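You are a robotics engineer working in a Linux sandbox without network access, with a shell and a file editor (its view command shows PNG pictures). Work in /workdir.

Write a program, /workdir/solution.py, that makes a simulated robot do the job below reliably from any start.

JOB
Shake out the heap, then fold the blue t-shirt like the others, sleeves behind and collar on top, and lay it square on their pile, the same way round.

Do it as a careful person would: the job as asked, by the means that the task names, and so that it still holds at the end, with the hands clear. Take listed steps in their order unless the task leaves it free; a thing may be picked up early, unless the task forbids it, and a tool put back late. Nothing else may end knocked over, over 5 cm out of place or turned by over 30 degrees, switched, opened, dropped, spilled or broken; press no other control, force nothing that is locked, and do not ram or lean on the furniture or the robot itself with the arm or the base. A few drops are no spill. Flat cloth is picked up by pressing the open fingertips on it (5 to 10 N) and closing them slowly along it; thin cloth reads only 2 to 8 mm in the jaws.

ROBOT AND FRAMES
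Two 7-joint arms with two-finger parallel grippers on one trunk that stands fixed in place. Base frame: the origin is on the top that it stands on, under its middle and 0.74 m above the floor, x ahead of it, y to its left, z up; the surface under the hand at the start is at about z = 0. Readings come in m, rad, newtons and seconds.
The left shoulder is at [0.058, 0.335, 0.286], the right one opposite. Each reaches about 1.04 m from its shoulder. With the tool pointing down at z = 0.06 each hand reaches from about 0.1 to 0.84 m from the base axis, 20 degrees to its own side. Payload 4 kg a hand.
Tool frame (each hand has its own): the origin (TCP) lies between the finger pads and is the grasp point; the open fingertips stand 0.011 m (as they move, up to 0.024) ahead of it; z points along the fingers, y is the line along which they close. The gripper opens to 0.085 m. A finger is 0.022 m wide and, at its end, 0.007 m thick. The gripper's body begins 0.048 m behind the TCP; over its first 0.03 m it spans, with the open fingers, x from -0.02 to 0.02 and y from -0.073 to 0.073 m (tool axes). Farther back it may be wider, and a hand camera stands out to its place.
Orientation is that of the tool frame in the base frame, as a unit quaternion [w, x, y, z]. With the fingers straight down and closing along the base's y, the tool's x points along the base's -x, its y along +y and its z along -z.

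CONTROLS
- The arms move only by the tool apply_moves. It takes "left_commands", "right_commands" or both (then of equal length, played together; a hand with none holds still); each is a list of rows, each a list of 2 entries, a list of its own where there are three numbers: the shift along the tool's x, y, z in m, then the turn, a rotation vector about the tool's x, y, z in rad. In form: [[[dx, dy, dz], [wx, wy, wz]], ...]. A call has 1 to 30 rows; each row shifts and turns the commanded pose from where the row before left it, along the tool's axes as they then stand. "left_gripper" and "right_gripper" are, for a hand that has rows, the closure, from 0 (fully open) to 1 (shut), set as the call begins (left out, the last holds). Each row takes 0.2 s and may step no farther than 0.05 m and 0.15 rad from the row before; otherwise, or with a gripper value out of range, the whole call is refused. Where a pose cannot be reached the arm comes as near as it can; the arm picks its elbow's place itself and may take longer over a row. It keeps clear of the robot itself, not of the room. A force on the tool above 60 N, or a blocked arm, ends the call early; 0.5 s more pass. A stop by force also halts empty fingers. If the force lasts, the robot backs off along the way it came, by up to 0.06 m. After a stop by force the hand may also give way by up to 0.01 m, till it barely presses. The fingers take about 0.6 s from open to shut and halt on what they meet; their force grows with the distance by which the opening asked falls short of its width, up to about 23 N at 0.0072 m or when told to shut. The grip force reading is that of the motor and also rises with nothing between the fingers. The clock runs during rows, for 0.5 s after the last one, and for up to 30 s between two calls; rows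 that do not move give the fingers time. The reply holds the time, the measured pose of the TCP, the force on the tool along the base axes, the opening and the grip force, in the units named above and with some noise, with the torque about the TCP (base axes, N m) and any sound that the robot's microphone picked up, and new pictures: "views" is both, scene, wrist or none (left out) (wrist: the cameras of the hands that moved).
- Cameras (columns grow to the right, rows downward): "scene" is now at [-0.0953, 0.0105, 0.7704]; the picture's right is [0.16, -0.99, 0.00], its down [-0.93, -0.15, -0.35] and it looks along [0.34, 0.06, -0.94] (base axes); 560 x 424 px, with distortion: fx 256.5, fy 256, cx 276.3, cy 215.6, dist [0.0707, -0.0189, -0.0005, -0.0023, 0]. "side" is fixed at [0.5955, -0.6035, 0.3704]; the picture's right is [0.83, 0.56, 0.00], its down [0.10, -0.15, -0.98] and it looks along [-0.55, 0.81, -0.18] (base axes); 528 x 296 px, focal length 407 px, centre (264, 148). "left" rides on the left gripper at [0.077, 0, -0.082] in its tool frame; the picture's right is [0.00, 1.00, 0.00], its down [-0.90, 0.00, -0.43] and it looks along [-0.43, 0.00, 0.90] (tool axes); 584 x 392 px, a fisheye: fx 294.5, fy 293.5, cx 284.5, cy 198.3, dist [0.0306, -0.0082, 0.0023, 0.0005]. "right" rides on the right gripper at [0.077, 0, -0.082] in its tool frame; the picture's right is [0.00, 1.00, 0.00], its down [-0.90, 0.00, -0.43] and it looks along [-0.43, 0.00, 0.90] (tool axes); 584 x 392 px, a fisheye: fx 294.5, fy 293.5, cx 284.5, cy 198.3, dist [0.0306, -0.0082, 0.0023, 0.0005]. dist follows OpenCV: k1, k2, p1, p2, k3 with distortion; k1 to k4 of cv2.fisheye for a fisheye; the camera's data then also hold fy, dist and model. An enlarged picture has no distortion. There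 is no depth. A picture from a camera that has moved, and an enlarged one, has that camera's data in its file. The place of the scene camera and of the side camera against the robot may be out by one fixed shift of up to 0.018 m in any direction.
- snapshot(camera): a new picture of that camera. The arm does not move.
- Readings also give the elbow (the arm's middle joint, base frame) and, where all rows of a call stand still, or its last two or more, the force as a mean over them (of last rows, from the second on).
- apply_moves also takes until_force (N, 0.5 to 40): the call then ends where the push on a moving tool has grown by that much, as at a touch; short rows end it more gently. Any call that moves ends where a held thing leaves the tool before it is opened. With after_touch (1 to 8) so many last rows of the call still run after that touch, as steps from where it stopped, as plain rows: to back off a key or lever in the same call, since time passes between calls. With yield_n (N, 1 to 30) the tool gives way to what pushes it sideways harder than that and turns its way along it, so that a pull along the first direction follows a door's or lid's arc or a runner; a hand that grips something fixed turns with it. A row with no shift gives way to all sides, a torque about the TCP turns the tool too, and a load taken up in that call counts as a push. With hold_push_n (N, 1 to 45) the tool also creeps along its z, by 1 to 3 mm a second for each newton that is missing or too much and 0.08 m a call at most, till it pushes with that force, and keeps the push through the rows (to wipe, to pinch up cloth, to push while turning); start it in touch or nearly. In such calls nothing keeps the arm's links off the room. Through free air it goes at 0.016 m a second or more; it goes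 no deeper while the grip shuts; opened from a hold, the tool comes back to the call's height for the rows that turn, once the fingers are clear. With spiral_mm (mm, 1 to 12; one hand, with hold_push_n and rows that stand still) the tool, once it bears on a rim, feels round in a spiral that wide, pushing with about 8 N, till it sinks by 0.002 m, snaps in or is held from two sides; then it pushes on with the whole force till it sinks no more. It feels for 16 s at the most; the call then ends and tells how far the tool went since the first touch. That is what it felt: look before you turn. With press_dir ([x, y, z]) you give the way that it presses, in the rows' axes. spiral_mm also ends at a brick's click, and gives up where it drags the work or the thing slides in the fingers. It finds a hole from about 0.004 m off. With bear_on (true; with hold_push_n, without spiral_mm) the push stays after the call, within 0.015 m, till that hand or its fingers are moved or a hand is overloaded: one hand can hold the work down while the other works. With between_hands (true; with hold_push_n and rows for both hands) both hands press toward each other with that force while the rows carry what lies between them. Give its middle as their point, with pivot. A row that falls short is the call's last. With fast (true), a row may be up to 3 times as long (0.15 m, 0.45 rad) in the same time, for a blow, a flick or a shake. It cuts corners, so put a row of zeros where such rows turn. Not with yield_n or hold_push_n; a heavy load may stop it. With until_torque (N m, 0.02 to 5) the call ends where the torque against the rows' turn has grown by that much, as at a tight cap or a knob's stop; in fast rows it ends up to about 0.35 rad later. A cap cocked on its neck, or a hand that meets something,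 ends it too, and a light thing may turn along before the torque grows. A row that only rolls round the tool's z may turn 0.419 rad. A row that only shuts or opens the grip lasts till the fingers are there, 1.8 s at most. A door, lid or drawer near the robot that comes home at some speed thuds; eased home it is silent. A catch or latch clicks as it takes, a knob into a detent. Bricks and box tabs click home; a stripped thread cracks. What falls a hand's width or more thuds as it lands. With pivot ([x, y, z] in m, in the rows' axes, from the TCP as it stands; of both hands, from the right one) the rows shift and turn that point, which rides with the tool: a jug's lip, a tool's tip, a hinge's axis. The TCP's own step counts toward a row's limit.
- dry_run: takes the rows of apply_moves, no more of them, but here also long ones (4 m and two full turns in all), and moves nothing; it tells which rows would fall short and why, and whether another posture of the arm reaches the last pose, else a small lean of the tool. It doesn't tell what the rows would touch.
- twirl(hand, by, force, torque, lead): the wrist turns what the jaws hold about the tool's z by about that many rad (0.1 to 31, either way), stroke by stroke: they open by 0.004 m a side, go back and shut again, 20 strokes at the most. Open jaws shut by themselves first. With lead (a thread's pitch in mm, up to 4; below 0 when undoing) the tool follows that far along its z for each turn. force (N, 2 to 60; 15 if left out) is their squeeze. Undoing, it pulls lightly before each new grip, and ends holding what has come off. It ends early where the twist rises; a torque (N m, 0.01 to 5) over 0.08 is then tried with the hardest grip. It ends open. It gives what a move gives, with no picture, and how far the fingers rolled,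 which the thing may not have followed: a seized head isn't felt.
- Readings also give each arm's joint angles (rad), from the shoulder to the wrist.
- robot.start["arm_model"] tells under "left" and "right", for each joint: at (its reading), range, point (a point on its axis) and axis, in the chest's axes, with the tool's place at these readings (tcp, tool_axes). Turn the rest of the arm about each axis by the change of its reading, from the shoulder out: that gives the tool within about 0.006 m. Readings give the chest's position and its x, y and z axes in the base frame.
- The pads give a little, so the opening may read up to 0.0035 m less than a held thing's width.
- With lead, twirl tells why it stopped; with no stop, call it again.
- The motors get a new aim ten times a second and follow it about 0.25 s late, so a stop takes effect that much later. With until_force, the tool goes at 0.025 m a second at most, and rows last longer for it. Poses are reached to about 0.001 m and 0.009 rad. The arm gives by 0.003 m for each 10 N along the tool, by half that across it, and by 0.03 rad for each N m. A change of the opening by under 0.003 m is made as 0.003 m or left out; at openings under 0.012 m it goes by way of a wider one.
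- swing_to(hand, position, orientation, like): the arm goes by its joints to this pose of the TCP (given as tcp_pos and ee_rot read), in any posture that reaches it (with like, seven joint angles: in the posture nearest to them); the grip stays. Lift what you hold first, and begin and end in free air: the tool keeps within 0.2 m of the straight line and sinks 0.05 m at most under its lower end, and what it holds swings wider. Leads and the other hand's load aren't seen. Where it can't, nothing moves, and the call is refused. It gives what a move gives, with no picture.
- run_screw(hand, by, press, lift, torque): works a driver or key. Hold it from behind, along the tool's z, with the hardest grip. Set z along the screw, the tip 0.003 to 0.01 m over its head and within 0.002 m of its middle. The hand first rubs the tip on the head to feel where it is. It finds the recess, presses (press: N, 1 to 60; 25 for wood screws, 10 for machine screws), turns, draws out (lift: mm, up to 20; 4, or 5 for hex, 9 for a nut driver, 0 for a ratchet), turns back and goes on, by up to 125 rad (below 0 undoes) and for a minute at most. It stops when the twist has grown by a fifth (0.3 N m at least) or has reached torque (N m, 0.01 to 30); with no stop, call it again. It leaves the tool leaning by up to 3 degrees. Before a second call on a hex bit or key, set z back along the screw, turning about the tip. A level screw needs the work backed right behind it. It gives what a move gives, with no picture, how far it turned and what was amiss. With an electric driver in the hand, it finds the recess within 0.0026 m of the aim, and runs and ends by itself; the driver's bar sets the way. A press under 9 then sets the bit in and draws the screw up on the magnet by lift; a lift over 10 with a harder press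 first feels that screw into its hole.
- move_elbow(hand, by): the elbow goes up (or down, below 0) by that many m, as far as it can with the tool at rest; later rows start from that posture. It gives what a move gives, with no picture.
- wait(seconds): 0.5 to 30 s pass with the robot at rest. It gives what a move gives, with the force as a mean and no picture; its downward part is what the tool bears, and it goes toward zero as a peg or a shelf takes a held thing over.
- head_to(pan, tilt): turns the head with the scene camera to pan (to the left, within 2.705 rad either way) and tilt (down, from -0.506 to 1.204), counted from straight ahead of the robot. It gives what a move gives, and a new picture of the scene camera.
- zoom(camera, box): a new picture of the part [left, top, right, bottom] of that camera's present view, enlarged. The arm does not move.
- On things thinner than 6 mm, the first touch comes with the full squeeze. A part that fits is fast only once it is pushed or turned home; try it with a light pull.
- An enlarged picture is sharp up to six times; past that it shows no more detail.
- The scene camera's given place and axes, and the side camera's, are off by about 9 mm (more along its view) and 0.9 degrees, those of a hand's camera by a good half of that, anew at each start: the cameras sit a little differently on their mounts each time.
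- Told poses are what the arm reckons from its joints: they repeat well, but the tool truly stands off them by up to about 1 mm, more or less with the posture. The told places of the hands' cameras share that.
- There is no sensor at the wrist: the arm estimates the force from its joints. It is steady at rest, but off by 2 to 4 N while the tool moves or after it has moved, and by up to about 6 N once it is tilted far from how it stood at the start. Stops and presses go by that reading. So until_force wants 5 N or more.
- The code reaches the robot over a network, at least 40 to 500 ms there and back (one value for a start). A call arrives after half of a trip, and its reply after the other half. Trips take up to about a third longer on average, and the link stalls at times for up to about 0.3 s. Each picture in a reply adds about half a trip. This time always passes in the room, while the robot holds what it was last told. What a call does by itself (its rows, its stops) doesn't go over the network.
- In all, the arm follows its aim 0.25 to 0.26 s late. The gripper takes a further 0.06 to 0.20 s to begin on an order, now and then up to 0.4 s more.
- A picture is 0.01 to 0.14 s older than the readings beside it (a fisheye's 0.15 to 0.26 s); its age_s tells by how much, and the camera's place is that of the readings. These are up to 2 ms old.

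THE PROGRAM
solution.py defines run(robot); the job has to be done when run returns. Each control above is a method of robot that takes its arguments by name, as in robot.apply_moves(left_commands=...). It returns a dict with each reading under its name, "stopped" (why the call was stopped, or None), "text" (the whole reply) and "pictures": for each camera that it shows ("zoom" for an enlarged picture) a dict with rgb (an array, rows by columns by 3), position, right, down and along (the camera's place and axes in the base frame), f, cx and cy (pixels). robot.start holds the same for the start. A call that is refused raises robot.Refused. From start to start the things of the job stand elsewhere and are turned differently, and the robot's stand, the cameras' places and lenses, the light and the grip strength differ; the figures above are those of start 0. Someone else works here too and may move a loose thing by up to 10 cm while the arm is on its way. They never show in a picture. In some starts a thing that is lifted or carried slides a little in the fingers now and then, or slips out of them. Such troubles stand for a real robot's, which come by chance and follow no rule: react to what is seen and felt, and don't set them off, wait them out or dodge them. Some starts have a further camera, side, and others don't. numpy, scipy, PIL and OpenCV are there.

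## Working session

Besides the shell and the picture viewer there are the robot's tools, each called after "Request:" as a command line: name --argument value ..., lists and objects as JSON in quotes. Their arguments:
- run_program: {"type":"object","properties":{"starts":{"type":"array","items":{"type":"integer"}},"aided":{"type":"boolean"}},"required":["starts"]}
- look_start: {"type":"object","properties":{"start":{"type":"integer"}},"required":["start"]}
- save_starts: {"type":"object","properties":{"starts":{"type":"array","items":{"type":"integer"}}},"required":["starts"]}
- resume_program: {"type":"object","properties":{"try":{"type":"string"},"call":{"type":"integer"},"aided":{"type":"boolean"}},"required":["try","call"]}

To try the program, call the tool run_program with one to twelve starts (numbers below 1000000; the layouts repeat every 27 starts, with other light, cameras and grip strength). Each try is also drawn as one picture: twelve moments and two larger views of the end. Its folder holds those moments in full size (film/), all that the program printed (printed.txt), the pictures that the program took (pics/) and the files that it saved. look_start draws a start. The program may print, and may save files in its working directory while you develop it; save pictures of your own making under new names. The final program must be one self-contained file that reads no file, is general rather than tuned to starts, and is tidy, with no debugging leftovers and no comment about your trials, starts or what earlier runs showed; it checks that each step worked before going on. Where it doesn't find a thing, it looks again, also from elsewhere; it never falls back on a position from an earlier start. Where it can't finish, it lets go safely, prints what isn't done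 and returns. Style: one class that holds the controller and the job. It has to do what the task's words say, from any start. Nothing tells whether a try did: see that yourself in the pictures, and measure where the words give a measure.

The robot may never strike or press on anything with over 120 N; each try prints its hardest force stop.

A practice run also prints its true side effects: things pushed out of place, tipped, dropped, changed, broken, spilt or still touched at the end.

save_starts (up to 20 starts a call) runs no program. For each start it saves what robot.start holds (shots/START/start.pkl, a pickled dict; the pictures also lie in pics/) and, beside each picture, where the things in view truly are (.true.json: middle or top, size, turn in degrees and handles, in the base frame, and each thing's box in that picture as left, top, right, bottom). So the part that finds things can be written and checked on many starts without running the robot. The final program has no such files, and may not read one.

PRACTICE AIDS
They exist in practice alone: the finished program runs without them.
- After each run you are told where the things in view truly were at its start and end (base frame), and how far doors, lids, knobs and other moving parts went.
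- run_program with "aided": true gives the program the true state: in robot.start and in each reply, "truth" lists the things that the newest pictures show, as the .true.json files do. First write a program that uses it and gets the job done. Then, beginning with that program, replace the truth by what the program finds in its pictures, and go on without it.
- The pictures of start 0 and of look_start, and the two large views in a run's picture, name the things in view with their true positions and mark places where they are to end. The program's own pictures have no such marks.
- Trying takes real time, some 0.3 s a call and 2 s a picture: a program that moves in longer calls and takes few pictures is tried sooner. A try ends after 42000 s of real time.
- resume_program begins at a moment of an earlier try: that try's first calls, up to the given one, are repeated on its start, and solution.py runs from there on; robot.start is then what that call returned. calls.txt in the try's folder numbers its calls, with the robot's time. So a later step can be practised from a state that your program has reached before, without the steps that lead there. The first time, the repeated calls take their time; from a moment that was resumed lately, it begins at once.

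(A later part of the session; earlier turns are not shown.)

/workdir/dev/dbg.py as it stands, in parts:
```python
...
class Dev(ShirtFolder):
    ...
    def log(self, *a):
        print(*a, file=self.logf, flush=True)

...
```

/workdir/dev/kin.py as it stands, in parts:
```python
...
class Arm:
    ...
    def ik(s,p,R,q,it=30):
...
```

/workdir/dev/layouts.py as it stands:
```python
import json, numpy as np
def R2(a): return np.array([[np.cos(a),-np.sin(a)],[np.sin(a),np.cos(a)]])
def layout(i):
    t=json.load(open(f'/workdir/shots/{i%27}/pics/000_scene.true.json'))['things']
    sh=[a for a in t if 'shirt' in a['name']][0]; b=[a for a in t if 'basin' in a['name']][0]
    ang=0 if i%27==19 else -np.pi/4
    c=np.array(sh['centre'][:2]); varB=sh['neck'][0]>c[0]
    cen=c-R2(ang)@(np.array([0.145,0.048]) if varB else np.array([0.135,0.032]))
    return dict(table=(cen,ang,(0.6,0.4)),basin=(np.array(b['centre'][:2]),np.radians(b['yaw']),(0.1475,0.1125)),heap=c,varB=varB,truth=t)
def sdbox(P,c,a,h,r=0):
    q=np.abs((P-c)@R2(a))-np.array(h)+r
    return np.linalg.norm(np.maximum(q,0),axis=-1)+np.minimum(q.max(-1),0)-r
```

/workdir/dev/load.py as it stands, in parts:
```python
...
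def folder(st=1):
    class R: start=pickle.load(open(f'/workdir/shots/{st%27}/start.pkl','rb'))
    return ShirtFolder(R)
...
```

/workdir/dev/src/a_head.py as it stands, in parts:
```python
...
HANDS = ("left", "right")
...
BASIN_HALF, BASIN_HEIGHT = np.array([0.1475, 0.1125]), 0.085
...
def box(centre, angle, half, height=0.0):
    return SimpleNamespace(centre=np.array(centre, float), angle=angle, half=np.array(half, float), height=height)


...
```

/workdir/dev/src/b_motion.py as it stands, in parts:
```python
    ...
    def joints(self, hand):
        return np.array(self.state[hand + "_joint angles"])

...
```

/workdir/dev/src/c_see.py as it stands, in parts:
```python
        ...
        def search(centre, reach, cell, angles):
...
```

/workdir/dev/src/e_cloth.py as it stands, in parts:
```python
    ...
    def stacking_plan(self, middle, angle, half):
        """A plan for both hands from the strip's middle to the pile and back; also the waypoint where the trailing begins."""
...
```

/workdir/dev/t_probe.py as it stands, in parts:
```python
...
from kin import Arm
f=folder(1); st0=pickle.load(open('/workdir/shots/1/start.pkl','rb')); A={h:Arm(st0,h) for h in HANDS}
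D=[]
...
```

```bash
cd /workdir/dev; cat > t_track.py <<'E'
from load import *
import re,io
from kin import Arm
np.set_printoptions(linewidth=200,suppress=True)
st0=pickle.load(open('/workdir/shots/1/start.pkl','rb')); A={h:Arm(st0,h) for h in HANDS}
for st in map(int,sys.argv[1:]):
    f=folder(st); log=open(f'/workdir/runs/009_start{st}/log.txt').read()
    m=re.search(r"pile namespace\(centre=array\(\[([^\]]*)\]\), angle=np.float64\(([^)]*)\), half=array\(\[([^\]]*)\]",log)
    f.pile=box(eval(m[1]),float(m[2]),eval(m[3]),0.04); f.basin=box((0.26,-0.9),0,BASIN_HALF,0.085)
    plan,over=f.stacking_plan(np.array([0.36,0.0]),np.radians(98 if st%2 else 45),0.074)
    Q=[eval(l[l.rindex('['):]) for l in log[log.index('PLAN'):].split('\n') if 'l tip' in l][1:]
    a=plan.arms['left']; print(st,plan.cost)
    for name,q in (('fromplan',a.joints[plan.keys[5]]),('fromreal',np.array(Q[0]))):
        q,_,_=A['left'].ik(a.tcp[plan.keys[5]],a.axes[plan.keys[5]],q); out=[q]
        for i in range(plan.keys[5],plan.keys[over+3]):
            R0=Rotation.from_matrix(a.axes[i]); dv=(R0.inv()*Rotation.from_matrix(a.axes[i+1])).as_rotvec()
            for s in np.linspace(0,1,6)[1:]: q,_,_=A['left'].ik(a.tcp[i]+s*(a.tcp[i+1]-a.tcp[i]),(R0*Rotation.from_rotvec(s*dv)).as_matrix(),q)
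            if i+1 in plan.keys: out.append(q)
        if name=='fromplan': P=out
    for k,(p,r,real) in enumerate(zip(P,out,Q)): print(a.joints[plan.keys[5+k]][:3].round(1),'sim',p[:3].round(1),' | sim from real',r[:3].round(1),'real',real[:3])
E
python3 t_track.py 10 14 8 20 21 18
```

```text
10 59.916939094079424
[ 1.6 -0.   0.7] sim [ 1.6 -0.   0.7]  | sim from real [ 0.9  0.  -0. ] real [0.9, 0.0, 0.0]
[ 1.9 -0.3  0.2] sim [ 1.8 -0.3  0.2]  | sim from real [ 1.1 -0.3 -0.3] real [1.1, -0.3, -0.3]
[ 2.  -0.2 -0.2] sim [ 2.  -0.2 -0.2]  | sim from real [ 1.2 -0.3 -0.8] real [1.2, -0.3, -0.8]
[ 2.4 -0.  -0.8] sim [ 2.3 -0.  -0.8]  | sim from real [ 1.3 -0.5 -1.2] real [1.3, -0.5, -1.2]
[ 2.8 -0.2 -1. ] sim [ 2.7 -0.3 -1.1]  | sim from real [ 2.  -0.9 -0.9] real [2.1, -0.8, -0.9]
[ 2.8 -0.2 -1. ] sim [ 2.7 -0.2 -1. ]  | sim from real [ 2.  -0.8 -1. ] real [2.0, -0.9, -1.0]
[ 2.8  0.5 -0.6] sim [ 2.8  0.5 -0.7]  | sim from real [ 1.  -0.9 -1.7] real [1.8, -0.8, -1.1]
[ 2.8  0.6 -0.6] sim [ 2.8  0.6 -0.6]  | sim from real [ 0.8 -1.  -1.8] real [1.7, -0.8, -1.2]
14 59.009213059378624
[1.3 0.1 0.5] sim [1.3 0.1 0.5]  | sim from real [1.3 0.1 0.4] real [1.3, 0.1, 0.4]
[ 1.6 -0.1  0.2] sim [ 1.6 -0.1  0.2]  | sim from real [ 1.5 -0.1  0.1] real [1.5, -0.1, 0.1]
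[ 1.9 -0.1 -0.3] sim [ 1.8 -0.1 -0.4]  | sim from real [ 1.8 -0.1 -0.4] real [1.7, -0.1, -0.4]
[ 2.3 -0.  -0.7] sim [ 2.1 -0.  -0.8]  | sim from real [ 2.  -0.  -0.9] real [1.9, -0.0, -1.0]
[ 2.5 -0.1 -1.1] sim [ 2.3 -0.2 -1.2]  | sim from real [ 2.3 -0.2 -1.2] real [2.2, -0.2, -1.2]
[ 2.5 -0.  -1.1] sim [ 2.3  0.  -1.3]  | sim from real [ 2.1  0.  -1.5] real [2.0, -0.1, -1.5]
[ 2.4  0.5 -0.7] sim [ 2.3  0.5 -0.8]  | sim from real [ 2.3  0.5 -0.9] real [0.5, -0.6, -2.1]
[ 2.4  0.6 -0.7] sim [ 2.3  0.6 -0.8]  | sim from real [ 2.2  0.7 -0.8] real [0.3, -0.7, -2.1]
8 59.82184502733782
[1.4 0.  0.5] sim [1.4 0.  0.5]  | sim from real [ 0.8  0.  -0.1] real [0.8, 0.0, -0.1]
[ 1.7 -0.3 -0.1] sim [ 1.6 -0.3 -0.1]  | sim from real [ 1.  -0.4 -0.4] real [1.1, -0.4, -0.4]
[ 1.8 -0.2 -0.5] sim [ 1.7 -0.2 -0.5]  | sim from real [ 1.  -0.4 -0.9] real [1.1, -0.4, -0.9]
[ 2.  -0.1 -1.1] sim [ 1.9 -0.1 -1.1]  | sim from real [ 1.2 -0.7 -1.1] real [1.2, -0.6, -1.1]
[ 2.7 -0.3 -1. ] sim [ 2.5 -0.4 -1.1]  | sim from real [ 1.9 -1.  -0.8] real [2.1, -0.8, -0.9]
[ 2.7 -0.2 -1. ] sim [ 2.5 -0.3 -1.1]  | sim from real [ 1.8 -1.  -0.9] real [2.0, -0.8, -1.0]
[ 2.8  0.5 -0.6] sim [ 2.7  0.6 -0.8]  | sim from real [ 1.  -1.1 -1.5] real [1.0, -0.9, -1.7]
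[ 2.8  0.6 -0.5] sim [ 2.7  0.6 -0.7]  | sim from real [ 0.9 -1.2 -1.6] real [0.8, -1.0, -1.8]
20 61.226522843479955
[1.1 0.1 0.4] sim [1.1 0.1 0.4]  | sim from real [1.  0.1 0.3] real [1.0, 0.1, 0.3]
[ 1.5 -0.   0. ] sim [ 1.5 -0.  -0. ]  | sim from real [ 1.4 -0.  -0.1] real [1.3, -0.0, -0.2]
[ 1.9 -0.1 -0.4] sim [ 1.8 -0.1 -0.5]  | sim from real [ 1.6 -0.1 -0.5] real [1.6, -0.1, -0.5]
[ 2.2 -0.1 -0.9] sim [ 2.  -0.1 -1. ]  | sim from real [ 1.8 -0.1 -1.1] real [1.8, -0.1, -1.1]
[ 2.4 -0.2 -1.1] sim [ 2.3 -0.3 -1.1]  | sim from real [ 2.2 -0.4 -1.1] real [2.2, -0.4, -1.1]
[ 2.4 -0.2 -1.1] sim [ 2.3 -0.3 -1.2]  | sim from real [ 2.2 -0.3 -1.2] real [2.1, -0.3, -1.2]
[ 2.5  0.6 -0.7] sim [ 2.5  0.6 -0.8]  | sim from real [ 0.6 -0.7 -2.1] real [2.6, 0.5, -0.6]
[ 2.5  0.7 -0.6] sim [ 2.5  0.7 -0.7]  | sim from real [ 0.4 -0.8 -2.1] real [2.6, 0.7, -0.5]
21 47.026372324040956
[ 1.8 -0.3  0.6] sim [ 1.8 -0.3  0.6]  | sim from real [ 1.8 -0.3  0.6] real [1.8, -0.3, 0.6]
[ 1.9 -0.4  0.5] sim [ 1.9 -0.4  0.5]  | sim from real [ 1.9 -0.4  0.5] real [1.9, -0.4, 0.5]
[ 2.  -0.4  0.3] sim [ 2.  -0.4  0.3]  | sim from real [ 2.  -0.4  0.3] real [2.0, -0.4, 0.2]
[ 2.2 -0.2 -0.1] sim [ 2.1 -0.2 -0.1]  | sim from real [ 2.1 -0.2 -0.2] real [2.1, -0.2, -0.2]
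[ 2.4 -0.1 -0.6] sim [ 2.4 -0.1 -0.7]  | sim from real [ 2.4 -0.1 -0.7] real [2.3, -0.1, -0.7]
[ 2.7 -0.2 -1.1] sim [ 2.7 -0.2 -1.1]  | sim from real [ 2.7 -0.2 -1.1] real [2.6, -0.3, -1.1]
[ 2.8 -0.1 -1.1] sim [ 2.7 -0.2 -1.1]  | sim from real [ 2.7 -0.2 -1.2] real [2.6, -0.2, -1.2]
[ 2.7  0.5 -0.7] sim [ 2.6  0.5 -0.8]  | sim from real [ 2.6  0.5 -0.8] real [2.6, 0.6, -0.8]
[ 2.6  0.6 -0.7] sim [ 2.6  0.6 -0.7]  | sim from real [ 2.6  0.6 -0.7] real [2.6, 0.6, -0.7]
18 76.83996155659648
[1.5 0.  0.7] sim [1.5 0.  0.7]  | sim from real [1.1 0.  0.3] real [1.1, 0.0, 0.3]
[ 1.7 -0.3  0.2] sim [ 1.7 -0.3  0.2]  | sim from real [ 1.3 -0.3 -0.1] real [1.3, -0.3, -0.1]
[ 1.9 -0.2 -0.3] sim [ 1.9 -0.2 -0.3]  | sim from real [ 1.4 -0.3 -0.6] real [1.4, -0.3, -0.6]
[ 2.2 -0.1 -0.8] sim [ 2.1 -0.1 -0.9]  | sim from real [ 1.5 -0.3 -1.2] real [1.5, -0.3, -1.2]
[ 2.3 -0.3 -0.9] sim [ 2.2 -0.3 -0.9]  | sim from real [ 1.8 -0.6 -1. ] real [2.2, -0.3, -0.9]
[ 2.3 -0.2 -0.9] sim [ 2.3 -0.3 -0.9]  | sim from real [ 1.8 -0.5 -1. ] real [2.3, -0.2, -0.9]
[ 2.3  0.5 -0.6] sim [ 2.2  0.6 -0.6]  | sim from real [ 0.2 -0.7 -2.1] real [2.2, 0.6, -0.6]
[ 2.3  0.7 -0.5] sim [ 2.3  0.7 -0.6]  | sim from real [ 0.1 -0.8 -2.2] real [2.3, 0.7, -0.5]
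```

```bash
cd /workdir/dev; ls; ls src; wc -l src/*; cat build.sh; cat src/a_head.py src/b_motion.py
```

```text
all2.sh
build.sh
dbg.py
draw.py
e1.py
e2.py
e3.py
geo.py
kin.py
layouts.py
lib0.py
lib1.py
load.py
looks.py
mock0.py
mock1.py
mock2.py
piles.py
probes.pkl
sheet.py
src
src_v1
t_bas.py
t_cal.py
t_cal2.py
t_col.py
t_far.py
t_fk.py
t_foot.py
t_heap.py
t_null.py
t_outline.py
t_pile.py
t_plan.py
t_probe.py
t_probe2.py
t_room.py
t_see.py
t_spots.py
t_track.py
t_two.py
t_two2.py
t_v.py
v1.py
v2.py
v3.py
why.py
x1.py
x2.py
x3.py
a_head.py
b_motion.py
c_see.py
d_room.py
e_cloth.py
f_job.py
  125 src/a_head.py
  246 src/b_motion.py
  297 src/c_see.py
   69 src/d_room.py
  198 src/e_cloth.py
   97 src/f_job.py
 1032 total
#!/bin/bash
cd /workdir/dev; cat src/[a-f]_*.py > /workdir/solution.py
for n in "$@"; do cat $n >> /workdir/solution.py; done
"""Shakes out a heaped blue t-shirt, folds it like those on the pile and lays it on top of them."""
import itertools
from types import SimpleNamespace

import cv2
import numpy as np
from scipy.ndimage import map_coordinates
from scipy.optimize import least_squares, minimize
from scipy.spatial.transform import Rotation

HANDS = ("left", "right")
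SIDE = {"left": 1, "right": -1}

# The robot: link lengths, and balls (x, y, z, radius) that stand for its shape.
UPPER_ARM, FOREARM, WRIST_TO_TCP, TCP_TO_TIP, FULL_GAP = 0.4208, 0.3143, 0.3095, 0.024, 0.085
HAND_BALLS = np.array([
    [0, 0.015, 0.008, 0.014], [0, -0.015, 0.008, 0.014], [0, 0.024, -0.03, 0.018], [0, -0.024, -0.03, 0.018],
    [0, 0.036, -0.068, 0.026], [0, -0.036, -0.068, 0.026], [0, 0, -0.115, 0.042], [0.077, 0, -0.092, 0.03],
    [0.055, 0, -0.16, 0.04], [0, 0, -0.18, 0.046], [0, 0, -0.245, 0.046], [0, 0, -0.31, 0.055]])
ARM_RADII = np.r_[HAND_BALLS[:, 3], np.full(8, 0.052)]
JOINT_MARGINS = np.array([[0.12, 0.1, 0.12, 0.35, 0.15, 0.12, 0.15], [-0.12, -0.1, -0.12, -0.08, -0.15, -0.12, -0.15]]).T
STEEPEST_LEAN = 0.95
MAST_BALLS = np.array(
    [[0, 0, 0.02, 0.05], [0, 0, 0.07, 0.045], [0.055, 0, 0.095, 0.035], [-0.055, 0, 0.095, 0.035], [-0.09, 0, 0.8, 0.09]]
    + [[-0.17 * (z - 0.1), 0, z, 0.03] for z in np.arange(0.15, 0.73, 0.05)])
PARK = {hand: np.array([0.33, 0.54 * SIDE[hand]]) for hand in HANDS}
PARK_HEIGHT, HANG_HEIGHT = 0.23, 0.47
FRONT_VIEW = dict(pan=0.0, tilt=1.05)

# How far (rad) a waypoint lets the tool stray: in yaw, in lean, and from level fingertips.
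FREE, LOOSE, HANG, CARRY = (1.0, 0.6, 9), (0.7, 0.45, 9), (0.45, 0.6, 9), (0.3, 0.45, 9)
PLACE, PINCH, FIXED = (0.12, 0.25, 9), (0.12, 0.35, 0.01), (0.004, 0.004, 9)

# The things. A t-shirt's outline is given as (along, across), from the middle of its hem.
BASIN_HALF, BASIN_HEIGHT = np.array([0.1475, 0.1125]), 0.085
PILE_HEIGHT, COLLAR_RISE = 0.04, 0.012
HALF_OUTLINE = np.array([[0, 0.154], [0.24, 0.158], [0.25, 0.195], [0.305, 0.215], [0.38, 0.165], [0.415, 0.068], [0.43, 0.05], [0.416, 0.02]])
OUTLINE = np.vstack([HALF_OUTLINE, HALF_OUTLINE[::-1] * [1, -1]])
SHIRT_LENGTH, HEM_WIDTH = OUTLINE[:, 0].max(), 2 * OUTLINE[0, 1]
SHIRT_AREA = cv2.contourArea(OUTLINE.astype(np.float32))
STATIONS = np.arange(0.05, 0.38, 0.02)
CELL = 0.003


class Unfinished(Exception):
    """The job cannot be carried on."""


class Setback(Exception):
    """A step went wrong, so the shirt has to be looked at afresh."""


def unit(angle):
    return np.stack([np.cos(angle), np.sin(angle)], -1)


def bearing(vector):
    return np.arctan2(vector[..., 1], vector[..., 0])


def length(vector):
    return np.linalg.norm(vector, axis=-1)


def wrap(angle):
    return (angle + np.pi) % (2 * np.pi) - np.pi


def turned(points, angle):
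    """Plane points turned about the origin."""
    x, y = np.moveaxis(np.asarray(points, float), -1, 0)
    return np.stack([x * np.cos(angle) - y * np.sin(angle), x * np.sin(angle) + y * np.cos(angle)], -1)


def lifted(places, height):
    return np.concatenate([places, np.full_like(places[..., :1], height)], -1)


def box(centre, angle, half, height=0.0):
    return SimpleNamespace(centre=np.array(centre, float), angle=angle, half=np.array(half, float), height=height)


def local(frame, points):
    return turned(points - frame.centre, -frame.angle)


def placed(frame, points):
    return frame.centre + turned(points, frame.angle)


def box_distance(shape, points):
    """Distance of plane points from a rectangle, negative inside it."""
    over = np.abs(local(shape, points)) - shape.half
    return length(np.maximum(over, 0)) + np.minimum(over.max(-1), 0)


def box_corners(shape):
    return placed(shape, shape.half * [[1, 1], [-1, 1], [-1, -1], [1, -1]])


def along_edges(polygon, count):
    """So many evenly spaced points round a polygon."""
    ring = np.vstack([polygon, polygon[:1]])
    run = np.r_[0, np.cumsum(length(np.diff(ring, axis=0)))]
    at = np.linspace(0, run[-1], count, endpoint=False)
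    return np.stack([np.interp(at, run, ring[:, 0]), np.interp(at, run, ring[:, 1])], -1)


def waypoint(place, height, yaw, freedom, lean=(0, 0)):
    """A place for the fingertips. The jaws close across the yaw; the wrist would like to lean that way."""
    return np.r_[place, height, yaw, lean, freedom]


class ShirtFolder:
    def __init__(self, robot):
        self.robot, self.state = robot, robot.start
        self.model = {hand: SimpleNamespace(**{key: np.array(value) for key, value in model.items()})
                      for hand, model in robot.start["arm_model"].items() if hand in HANDS}
        self.chest = np.array(robot.start["chest position"])
        self.shoulder = {hand: self.chest + np.r_[model.point[0, :2], model.point[1, 2]] for hand, model in self.model.items()}
        columns = [[*self.shoulder[hand][:2], z, 0.05 + 0.04 * z] for hand in HANDS for z in np.linspace(0.04, 0.29, 5)]
        self.body = np.vstack([MAST_BALLS, columns])
        self.mount = {camera: np.zeros(9) for camera in ("scene",) + HANDS}
        self.view = self.table = self.basin = self.basin_way = self.pile = None
        self.heaped = True

    # ---- Planning: the fingertips' way is given, the arms' postures along it are chosen ----

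    def azimuth(self, hand, place):
        return bearing(np.asarray(place)[..., :2] - self.shoulder[hand][:2])

    def posture(self, hand, joints):
        """The tool's pose at these joint angles, the joints' axes, and balls that stand for the arm."""
        model = self.model[hand]
        turns = Rotation.from_rotvec(((joints - model.at)[..., None] * model.axis).reshape(-1, 3)).as_matrix()
        frame, place = np.broadcast_to(np.eye(3), (*joints.shape[:-1], 3, 3)), self.chest
        points, hinges = [], []
        for turn, link, axis in zip(np.moveaxis(turns.reshape(*joints.shape, 3, 3), -3, 0),
                                    np.diff(model.point, axis=0, prepend=0), model.axis):
            place = place + frame @ link
            points.append(place), hinges.append(frame @ axis)
            frame = frame @ turn
        tcp, axes = place + frame @ (model.tcp - model.point[6]), frame @ model.tool_axes.T
        balls = [tcp[..., None, :] + HAND_BALLS[:, :3] @ np.swapaxes(axes, -1, -2)]
        balls += [points[start][..., None, :] + np.linspace(0.25, reach, 4)[:, None] * (points[start - 2] - points[start])[..., None, :]
                  for start, reach in ((5, 1), (3, 0.85))]
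        return SimpleNamespace(joints=joints, tcp=tcp, axes=axes, points=np.stack(points, -2), hinges=np.stack(hinges, -2),
                               balls=np.concatenate(balls, -2))

    def elbow_up(self, hand, route):
        """Rough joint angles along a route, with the tool upright and the arm in front of the mast."""
        arm = route[:, :3] + (0, 0, WRIST_TO_TCP + TCP_TO_TIP) - self.shoulder[hand]
        azimuth, radius = np.unwrap(bearing(arm)), np.maximum(length(arm[:, :2]), 0.26)
        behind = (SIDE[hand] * route[:, 1] < 0) & (SIDE[hand] * azimuth < -1.5)
        azimuth[behind], radius[behind] = np.maximum(SIDE[hand] * azimuth[behind], -1.75) * SIDE[hand], 0.53
        chord = np.minimum(np.hypot(radius, arm[:, 2]), 0.68)
        pitch = np.arctan2(radius, arm[:, 2]) - np.arccos((UPPER_ARM ** 2 + chord ** 2 - FOREARM ** 2) / (2 * UPPER_ARM * chord))
        bend = np.arccos((chord ** 2 - UPPER_ARM ** 2 - FOREARM ** 2) / (2 * UPPER_ARM * FOREARM))
        spin, zero = np.sign(self.model[hand].axis[0, 2]), 0 * pitch
        return np.stack([spin * azimuth, pitch, zero, bend, zero, np.pi - pitch - bend, spin * (route[:, 3] - azimuth - np.pi)], -1)

    @staticmethod
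    def overlap(balls, radii, others, other_radii):
        """How far each ball comes too near to the nearest of the others."""
        squares = (balls ** 2).sum(-1)[..., None] + (others ** 2).sum(-1)[..., None, :] - 2 * balls @ np.swapaxes(others, -1, -2)
        return np.maximum(0.012 + radii - (np.sqrt(np.abs(squares)) - other_radii).min(-1), 0) / 0.004

    def strain(self, hand, arm, route, things):
        """What speaks against an arm's postures along a route, as residuals for each waypoint."""
        _, jaws, down = np.moveaxis(arm.axes, -1, 0)
        limits, solid = self.model[hand].range + JOINT_MARGINS, arm.balls[..., 4:, :]
        heights = [solid[..., 2]] + [np.maximum(box_distance(thing, solid[..., :2]), solid[..., 2] - thing.height) for thing in things]
        excess = np.concatenate([
            (np.abs(arm.joints - limits.mean(1)) - np.ptp(limits, axis=1) / 2) / 0.04,
            (0.008 + ARM_RADII[4:] - np.min(heights, 0)) / 0.004, (down[..., 2:] + np.cos(STEEPEST_LEAN)) / 0.04], -1)
        return np.concatenate([
            (arm.tcp + TCP_TO_TIP * down - route[:, :3]) / 0.003,
            (down + np.c_[np.sin(route[:, 4:6]), np.cos(length(route[:, 4:6]))]) / route[:, 7:8],
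            wrap(bearing(jaws) - np.pi / 2 - route[:, 3])[..., None] / route[:, 6:7], jaws[..., 2:] / route[:, 8:9],
            arm.joints[..., [4, 6]] / 6, np.maximum(excess, 0),
            self.overlap(arm.balls[..., :18, :], ARM_RADII[:18], self.body[:, :3], self.body[:, 3]),
            self.overlap(arm.balls[..., :10, :], ARM_RADII[:10], arm.balls[..., 16:, :], ARM_RADII[16:])], -1)

    def draft(self, routes, onward=False, handicap=0):
        """A rough plan, with more waypoints between the given ones. Onward ones start from the arms' present postures."""
        keys = [0]
        for step in np.abs(np.diff(np.array(list(routes.values())), axis=1)).max(0):
            keys.append(keys[-1] + int(max(length(step[:3]) / 0.11, step[3] / 0.7)) + 1)
        plan = SimpleNamespace(hands=tuple(routes), keys=keys, onward=onward, handicap=handicap, routes={}, arms={})
        for hand, route in routes.items():
            route, column = np.array(route), self.shoulder[hand][:2]
            table = np.c_[route, np.unwrap(self.azimuth(hand, route)), length(route[:, :2] - column), route[:, 6] == FREE[0]]
            *dense, azimuth, radius, free = (np.interp(np.arange(keys[-1] + 1), keys, entry) for entry in table.T)
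            plan.routes[hand] = dense = np.transpose(dense)
            dense[free > 0, :2] = (column + radius[:, None] * unit(azimuth))[free > 0]
            joints = self.elbow_up(hand, dense)
            if onward:
                joints[:, 1] *= np.sign(np.cos(self.joints(hand)[2]))
                joints += self.joints(hand) - joints[0]
            plan.arms[hand] = self.posture(hand, joints)
        return plan

    def refine(self, plan, things, rounds):
        """Fits a plan's joint angles to its routes by damped Gauss-Newton steps.

        The arms follow rows with the least joint motion, so swinging an elbow round under a still tool is costly here."""
        joints = np.hstack([plan.arms[hand].joints for hand in plan.hands])
        count, width = joints.shape
        parts = {hand: slice(7 * index, 7 * index + 7) for index, hand in enumerate(plan.hands)}
        idle = [self.posture(hand, self.joints(hand)).balls for hand in HANDS if hand not in parts]
        nudges, index = np.vstack([np.zeros(width), 1e-4 * np.eye(width)])[:, None], np.arange(count)

        def judge(candidate):
            arms = {hand: self.posture(hand, (candidate + nudges)[..., part]) for hand, part in parts.items()}
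            one, other = [arm.balls for arm in arms.values()] + idle
            terms = np.concatenate([self.strain(hand, arm, plan.routes[hand], things) for hand, arm in arms.items()]
                                   + [self.overlap(one, ARM_RADII, other, ARM_RADII)], -1)
            stiffness = np.tile(np.eye(width) / 0.5 ** 2, (count - 1, 1, 1))
            for hand, arm in arms.items():
                points, hinges = ((entry[0, 1:] + entry[0, :-1]) / 2 for entry in (arm.points, arm.hinges))
                swing = np.linalg.svd(np.concatenate([np.cross(hinges, points), hinges], -1))[0][..., -1] / 0.04
                stiffness[:, parts[hand], parts[hand]] += swing[:, None] * swing[..., None]
            steps = np.diff(candidate, axis=0)
            pulls = np.einsum("nij,nj->ni", stiffness, steps)
            return (terms[0] ** 2).sum() + (pulls * steps).sum(), terms, stiffness, pulls

        best, damping = judge(joints), 100.0
        for _ in range(rounds):
            cost, terms, stiffness, pulls = best
            slopes = (terms[1:] - terms[0]) / 1e-4
            normal = np.zeros((count, width, count, width))
            normal[index, :, index] = np.einsum("inm,jnm->nij", slopes, slopes) + damping * np.eye(width)
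            normal[0, :, 0] += 1e9 * plan.onward * np.eye(width)
            for first, second in itertools.product((0, 1), repeat=2):
                normal[index[:-1] + first, :, index[:-1] + second] += stiffness * (-1) ** (first + second)
            gradient = np.einsum("inm,nm->ni", slopes, terms[0]) - np.diff(pulls, axis=0, prepend=0, append=0)
            step = np.linalg.solve(normal.reshape(joints.size, -1), -gradient.ravel()).reshape(joints.shape)
            step /= np.maximum(np.abs(step).max(1, keepdims=True) / 0.4, 1)
            trial = judge(joints + step)
            if trial[0] >= cost:
                damping *= 5
                continue
            joints, best, damping = joints + step, trial, damping / 3
            if trial[0] > 0.995 * cost and damping < 10:
                break
        plan.cost, plan.strain, plan.terms = best[0], (best[1][0] ** 2).sum(-1).max(), best[1][0]
        for hand, part in parts.items():
            plan.arms[hand] = arm = self.posture(hand, joints[:, part])
            arm.tcp = plan.routes[hand][:, :3] - TCP_TO_TIP * arm.axes[..., 2]
        return plan

    def easiest(self, drafts, things):
        """The best of some drafts, refined."""
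        for rounds, kept in ((8, 3), (40, 1)):
            drafts = sorted((self.refine(plan, things, rounds) for plan in drafts), key=lambda plan: plan.cost + plan.handicap)[:kept]
        return drafts[0]

    def parked(self, hand, near=None):
        """The waypoint off to the side, with the wrist rolled as it is at the waypoint near."""
        roll = 0 if near is None else np.clip(near[3] - self.azimuth(hand, near) - np.pi, -2.6, 2.6)
        return waypoint(PARK[hand], PARK_HEIGHT, self.azimuth(hand, PARK[hand]) + np.pi + roll, FREE)

    def drafts(self, choices, back=True, flip=np.pi):
        """Drafts from the parking places along each choice of routes, for all flips of the yaws that the wrists allow."""
        found = []
        for routes in choices:
            variants = []
            for hand, route in routes.items():
                route = np.array(route)
                roll = self.elbow_up(hand, route)[route[:, 6] < LOOSE[0], 6] * np.sign(self.model[hand].axis[0, 2])
                turns = [turn for turn in flip * np.arange(-6, 7) if np.abs(roll + turn).max() < 3.6]
                flipped = [route + turn * np.eye(9)[3] for turn in turns or [-flip * np.round(roll.mean() / flip)]]
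                variants.append([[self.parked(hand, r[0]), *r] + [self.parked(hand, r[-1])] * back for r in flipped])
            found += [self.draft(dict(zip(routes, variant))) for variant in itertools.product(*variants)]
        return found

    # ---- Moving ----

    def call(self, control, **arguments):
        reply = getattr(self.robot, control)(**arguments)
        if "left_tcp_pos" in reply:
            self.state = reply
        return reply

    def joints(self, hand):
        return np.array(self.state[hand + "_joint angles"])

    def pose(self, hand):
        return np.array(self.state[hand + "_tcp_pos"]), Rotation.from_quat(np.roll(self.state[hand + "_ee_rot"], -1))

    def here(self, hand):
        """The hand's present pose as a waypoint."""
        tcp, rotation = self.pose(hand)
        _, jaws, down = rotation.as_matrix().T
        usual = self.azimuth(hand, tcp) + np.pi + np.sign(self.model[hand].axis[0, 2]) * self.joints(hand)[4::2].sum()
        tip = tcp + TCP_TO_TIP * down
        return waypoint(tip[:2], tip[2], usual + wrap(bearing(jaws) - np.pi / 2 - usual), CARRY, np.arcsin(-down[:2]))

    def rows(self, poses, step):
        """Rows from where the hands stand through poses, a list of (TCP, rotation) for each hand."""
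        rows = {hand: [] for hand in poses}
        last = {hand: self.pose(hand) for hand in poses}
        for goals in zip(*poses.values()):
            moves = {hand: (goal[0] - last[hand][0], (last[hand][1].inv() * goal[1]).as_rotvec())
                     for hand, goal in zip(poses, goals)}
            count = int(max(max(length(shift) / step, length(turn) / max(3 * step, 0.1)) for shift, turn in moves.values())) + 1
            for hand, goal in zip(poses, goals):
                shift, turn = moves[hand]
                frames = last[hand][1] * Rotation.from_rotvec(np.arange(count)[:, None] / count * turn)
                rows[hand] += [[row.tolist(), (turn / count).tolist()] for row in frames.inv().apply(shift / count)]
                last[hand] = goal
        return rows

    def move(self, poses, step=0.049, gap=None, rest=0, **options):
        """Moves through poses after some rows of rest; gap sets the jaws as the move begins."""
        rows = self.rows(poses, step)
        rows = {hand: [[[0, 0, 0], [0, 0, 0]]] * rest + rows[hand] for hand in rows}
        if gap is not None:
            options.update({hand + "_gripper": max(1 - gap / FULL_GAP, 0) for hand in rows})
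        for first in range(0, len(next(iter(rows.values()))), 30):
            reply = self.call("apply_moves", **{hand + "_commands": rows[hand][first:first + 30] for hand in rows}, **options)
            if reply["stopped"] or "out of reach" in reply["text"]:
                break
        return reply

    def shifted(self, shifts):
        """Poses for moves of the hands, by lists of shifts from where they stand."""
        return {hand: [(self.pose(hand)[0] + shift, self.pose(hand)[1]) for shift in shifts[hand]] for hand in shifts}

    @staticmethod
    def stretch_of(plan, first, last):
        """A plan's poses from its waypoint first to its waypoint last, forward or backward, without the first."""
        sense = 1 if last > first else -1
        span = range(plan.keys[first] + sense, plan.keys[last] + sense, sense)
        return {hand: [(arm.tcp[i], Rotation.from_matrix(arm.axes[i])) for i in span] for hand, arm in plan.arms.items()}

    def travel(self, poses, **options):
        """Moves through poses to the last one, even if something slips from the jaws or an arm lags on the way."""
        for _ in range(3):
            reply = self.move(poses, **options)
            gaps = np.max([length([tcp for tcp, _ in poses[hand]] - self.pose(hand)[0]) for hand in poses], 0)
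            if gaps[-1] < 0.015 and not reply["stopped"]:
                return reply
            if reply["stopped"] and "left the tool" not in reply["stopped"]:
                break
            poses = {hand: poses[hand][min(gaps.argmin() + 1, len(gaps) - 1):] for hand in poses}
        raise Setback(reply["stopped"] or "an arm fell short")

    def follow(self, plan, first, last, **options):
        return self.travel(self.stretch_of(plan, first, last), **options)

    def swing(self, hand, arm, index=0):
        """Takes an arm by its joints to one of its planned postures."""
        orientation = np.roll(Rotation.from_matrix(arm.axes[index]).as_quat(), 1)
        return self.call("swing_to", hand=hand, position=arm.tcp[index].tolist(), orientation=orientation.tolist(),
                         like=arm.joints[index].tolist())

    def set_out(self, plan, **options):
        """Takes the parked hands to a plan's first waypoint."""
        for hand, arm in plan.arms.items():
            self.swing(hand, arm)
        return self.follow(plan, 0, 1, **options)

    def park(self):
        """Lets go, lifts the hands clear and takes them aside."""
        away = [hand for hand in HANDS if length(self.pose(hand)[0][:2] - PARK[hand]) > 0.03]
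        for hand in away:
            rise = max(0.2 - self.pose(hand)[0][2], 0)
            self.move(self.shifted({hand: [(0, 0, rise)]}), gap=max(self.state[hand + "_finger_gap"], 0.03), rest=1)
        for hand in sorted(away, key=lambda hand: -SIDE[hand] * self.pose(hand)[0][1]):
            self.swing(hand, self.posture(hand, self.elbow_up(hand, np.array([self.parked(hand, self.here(hand))]))))
```

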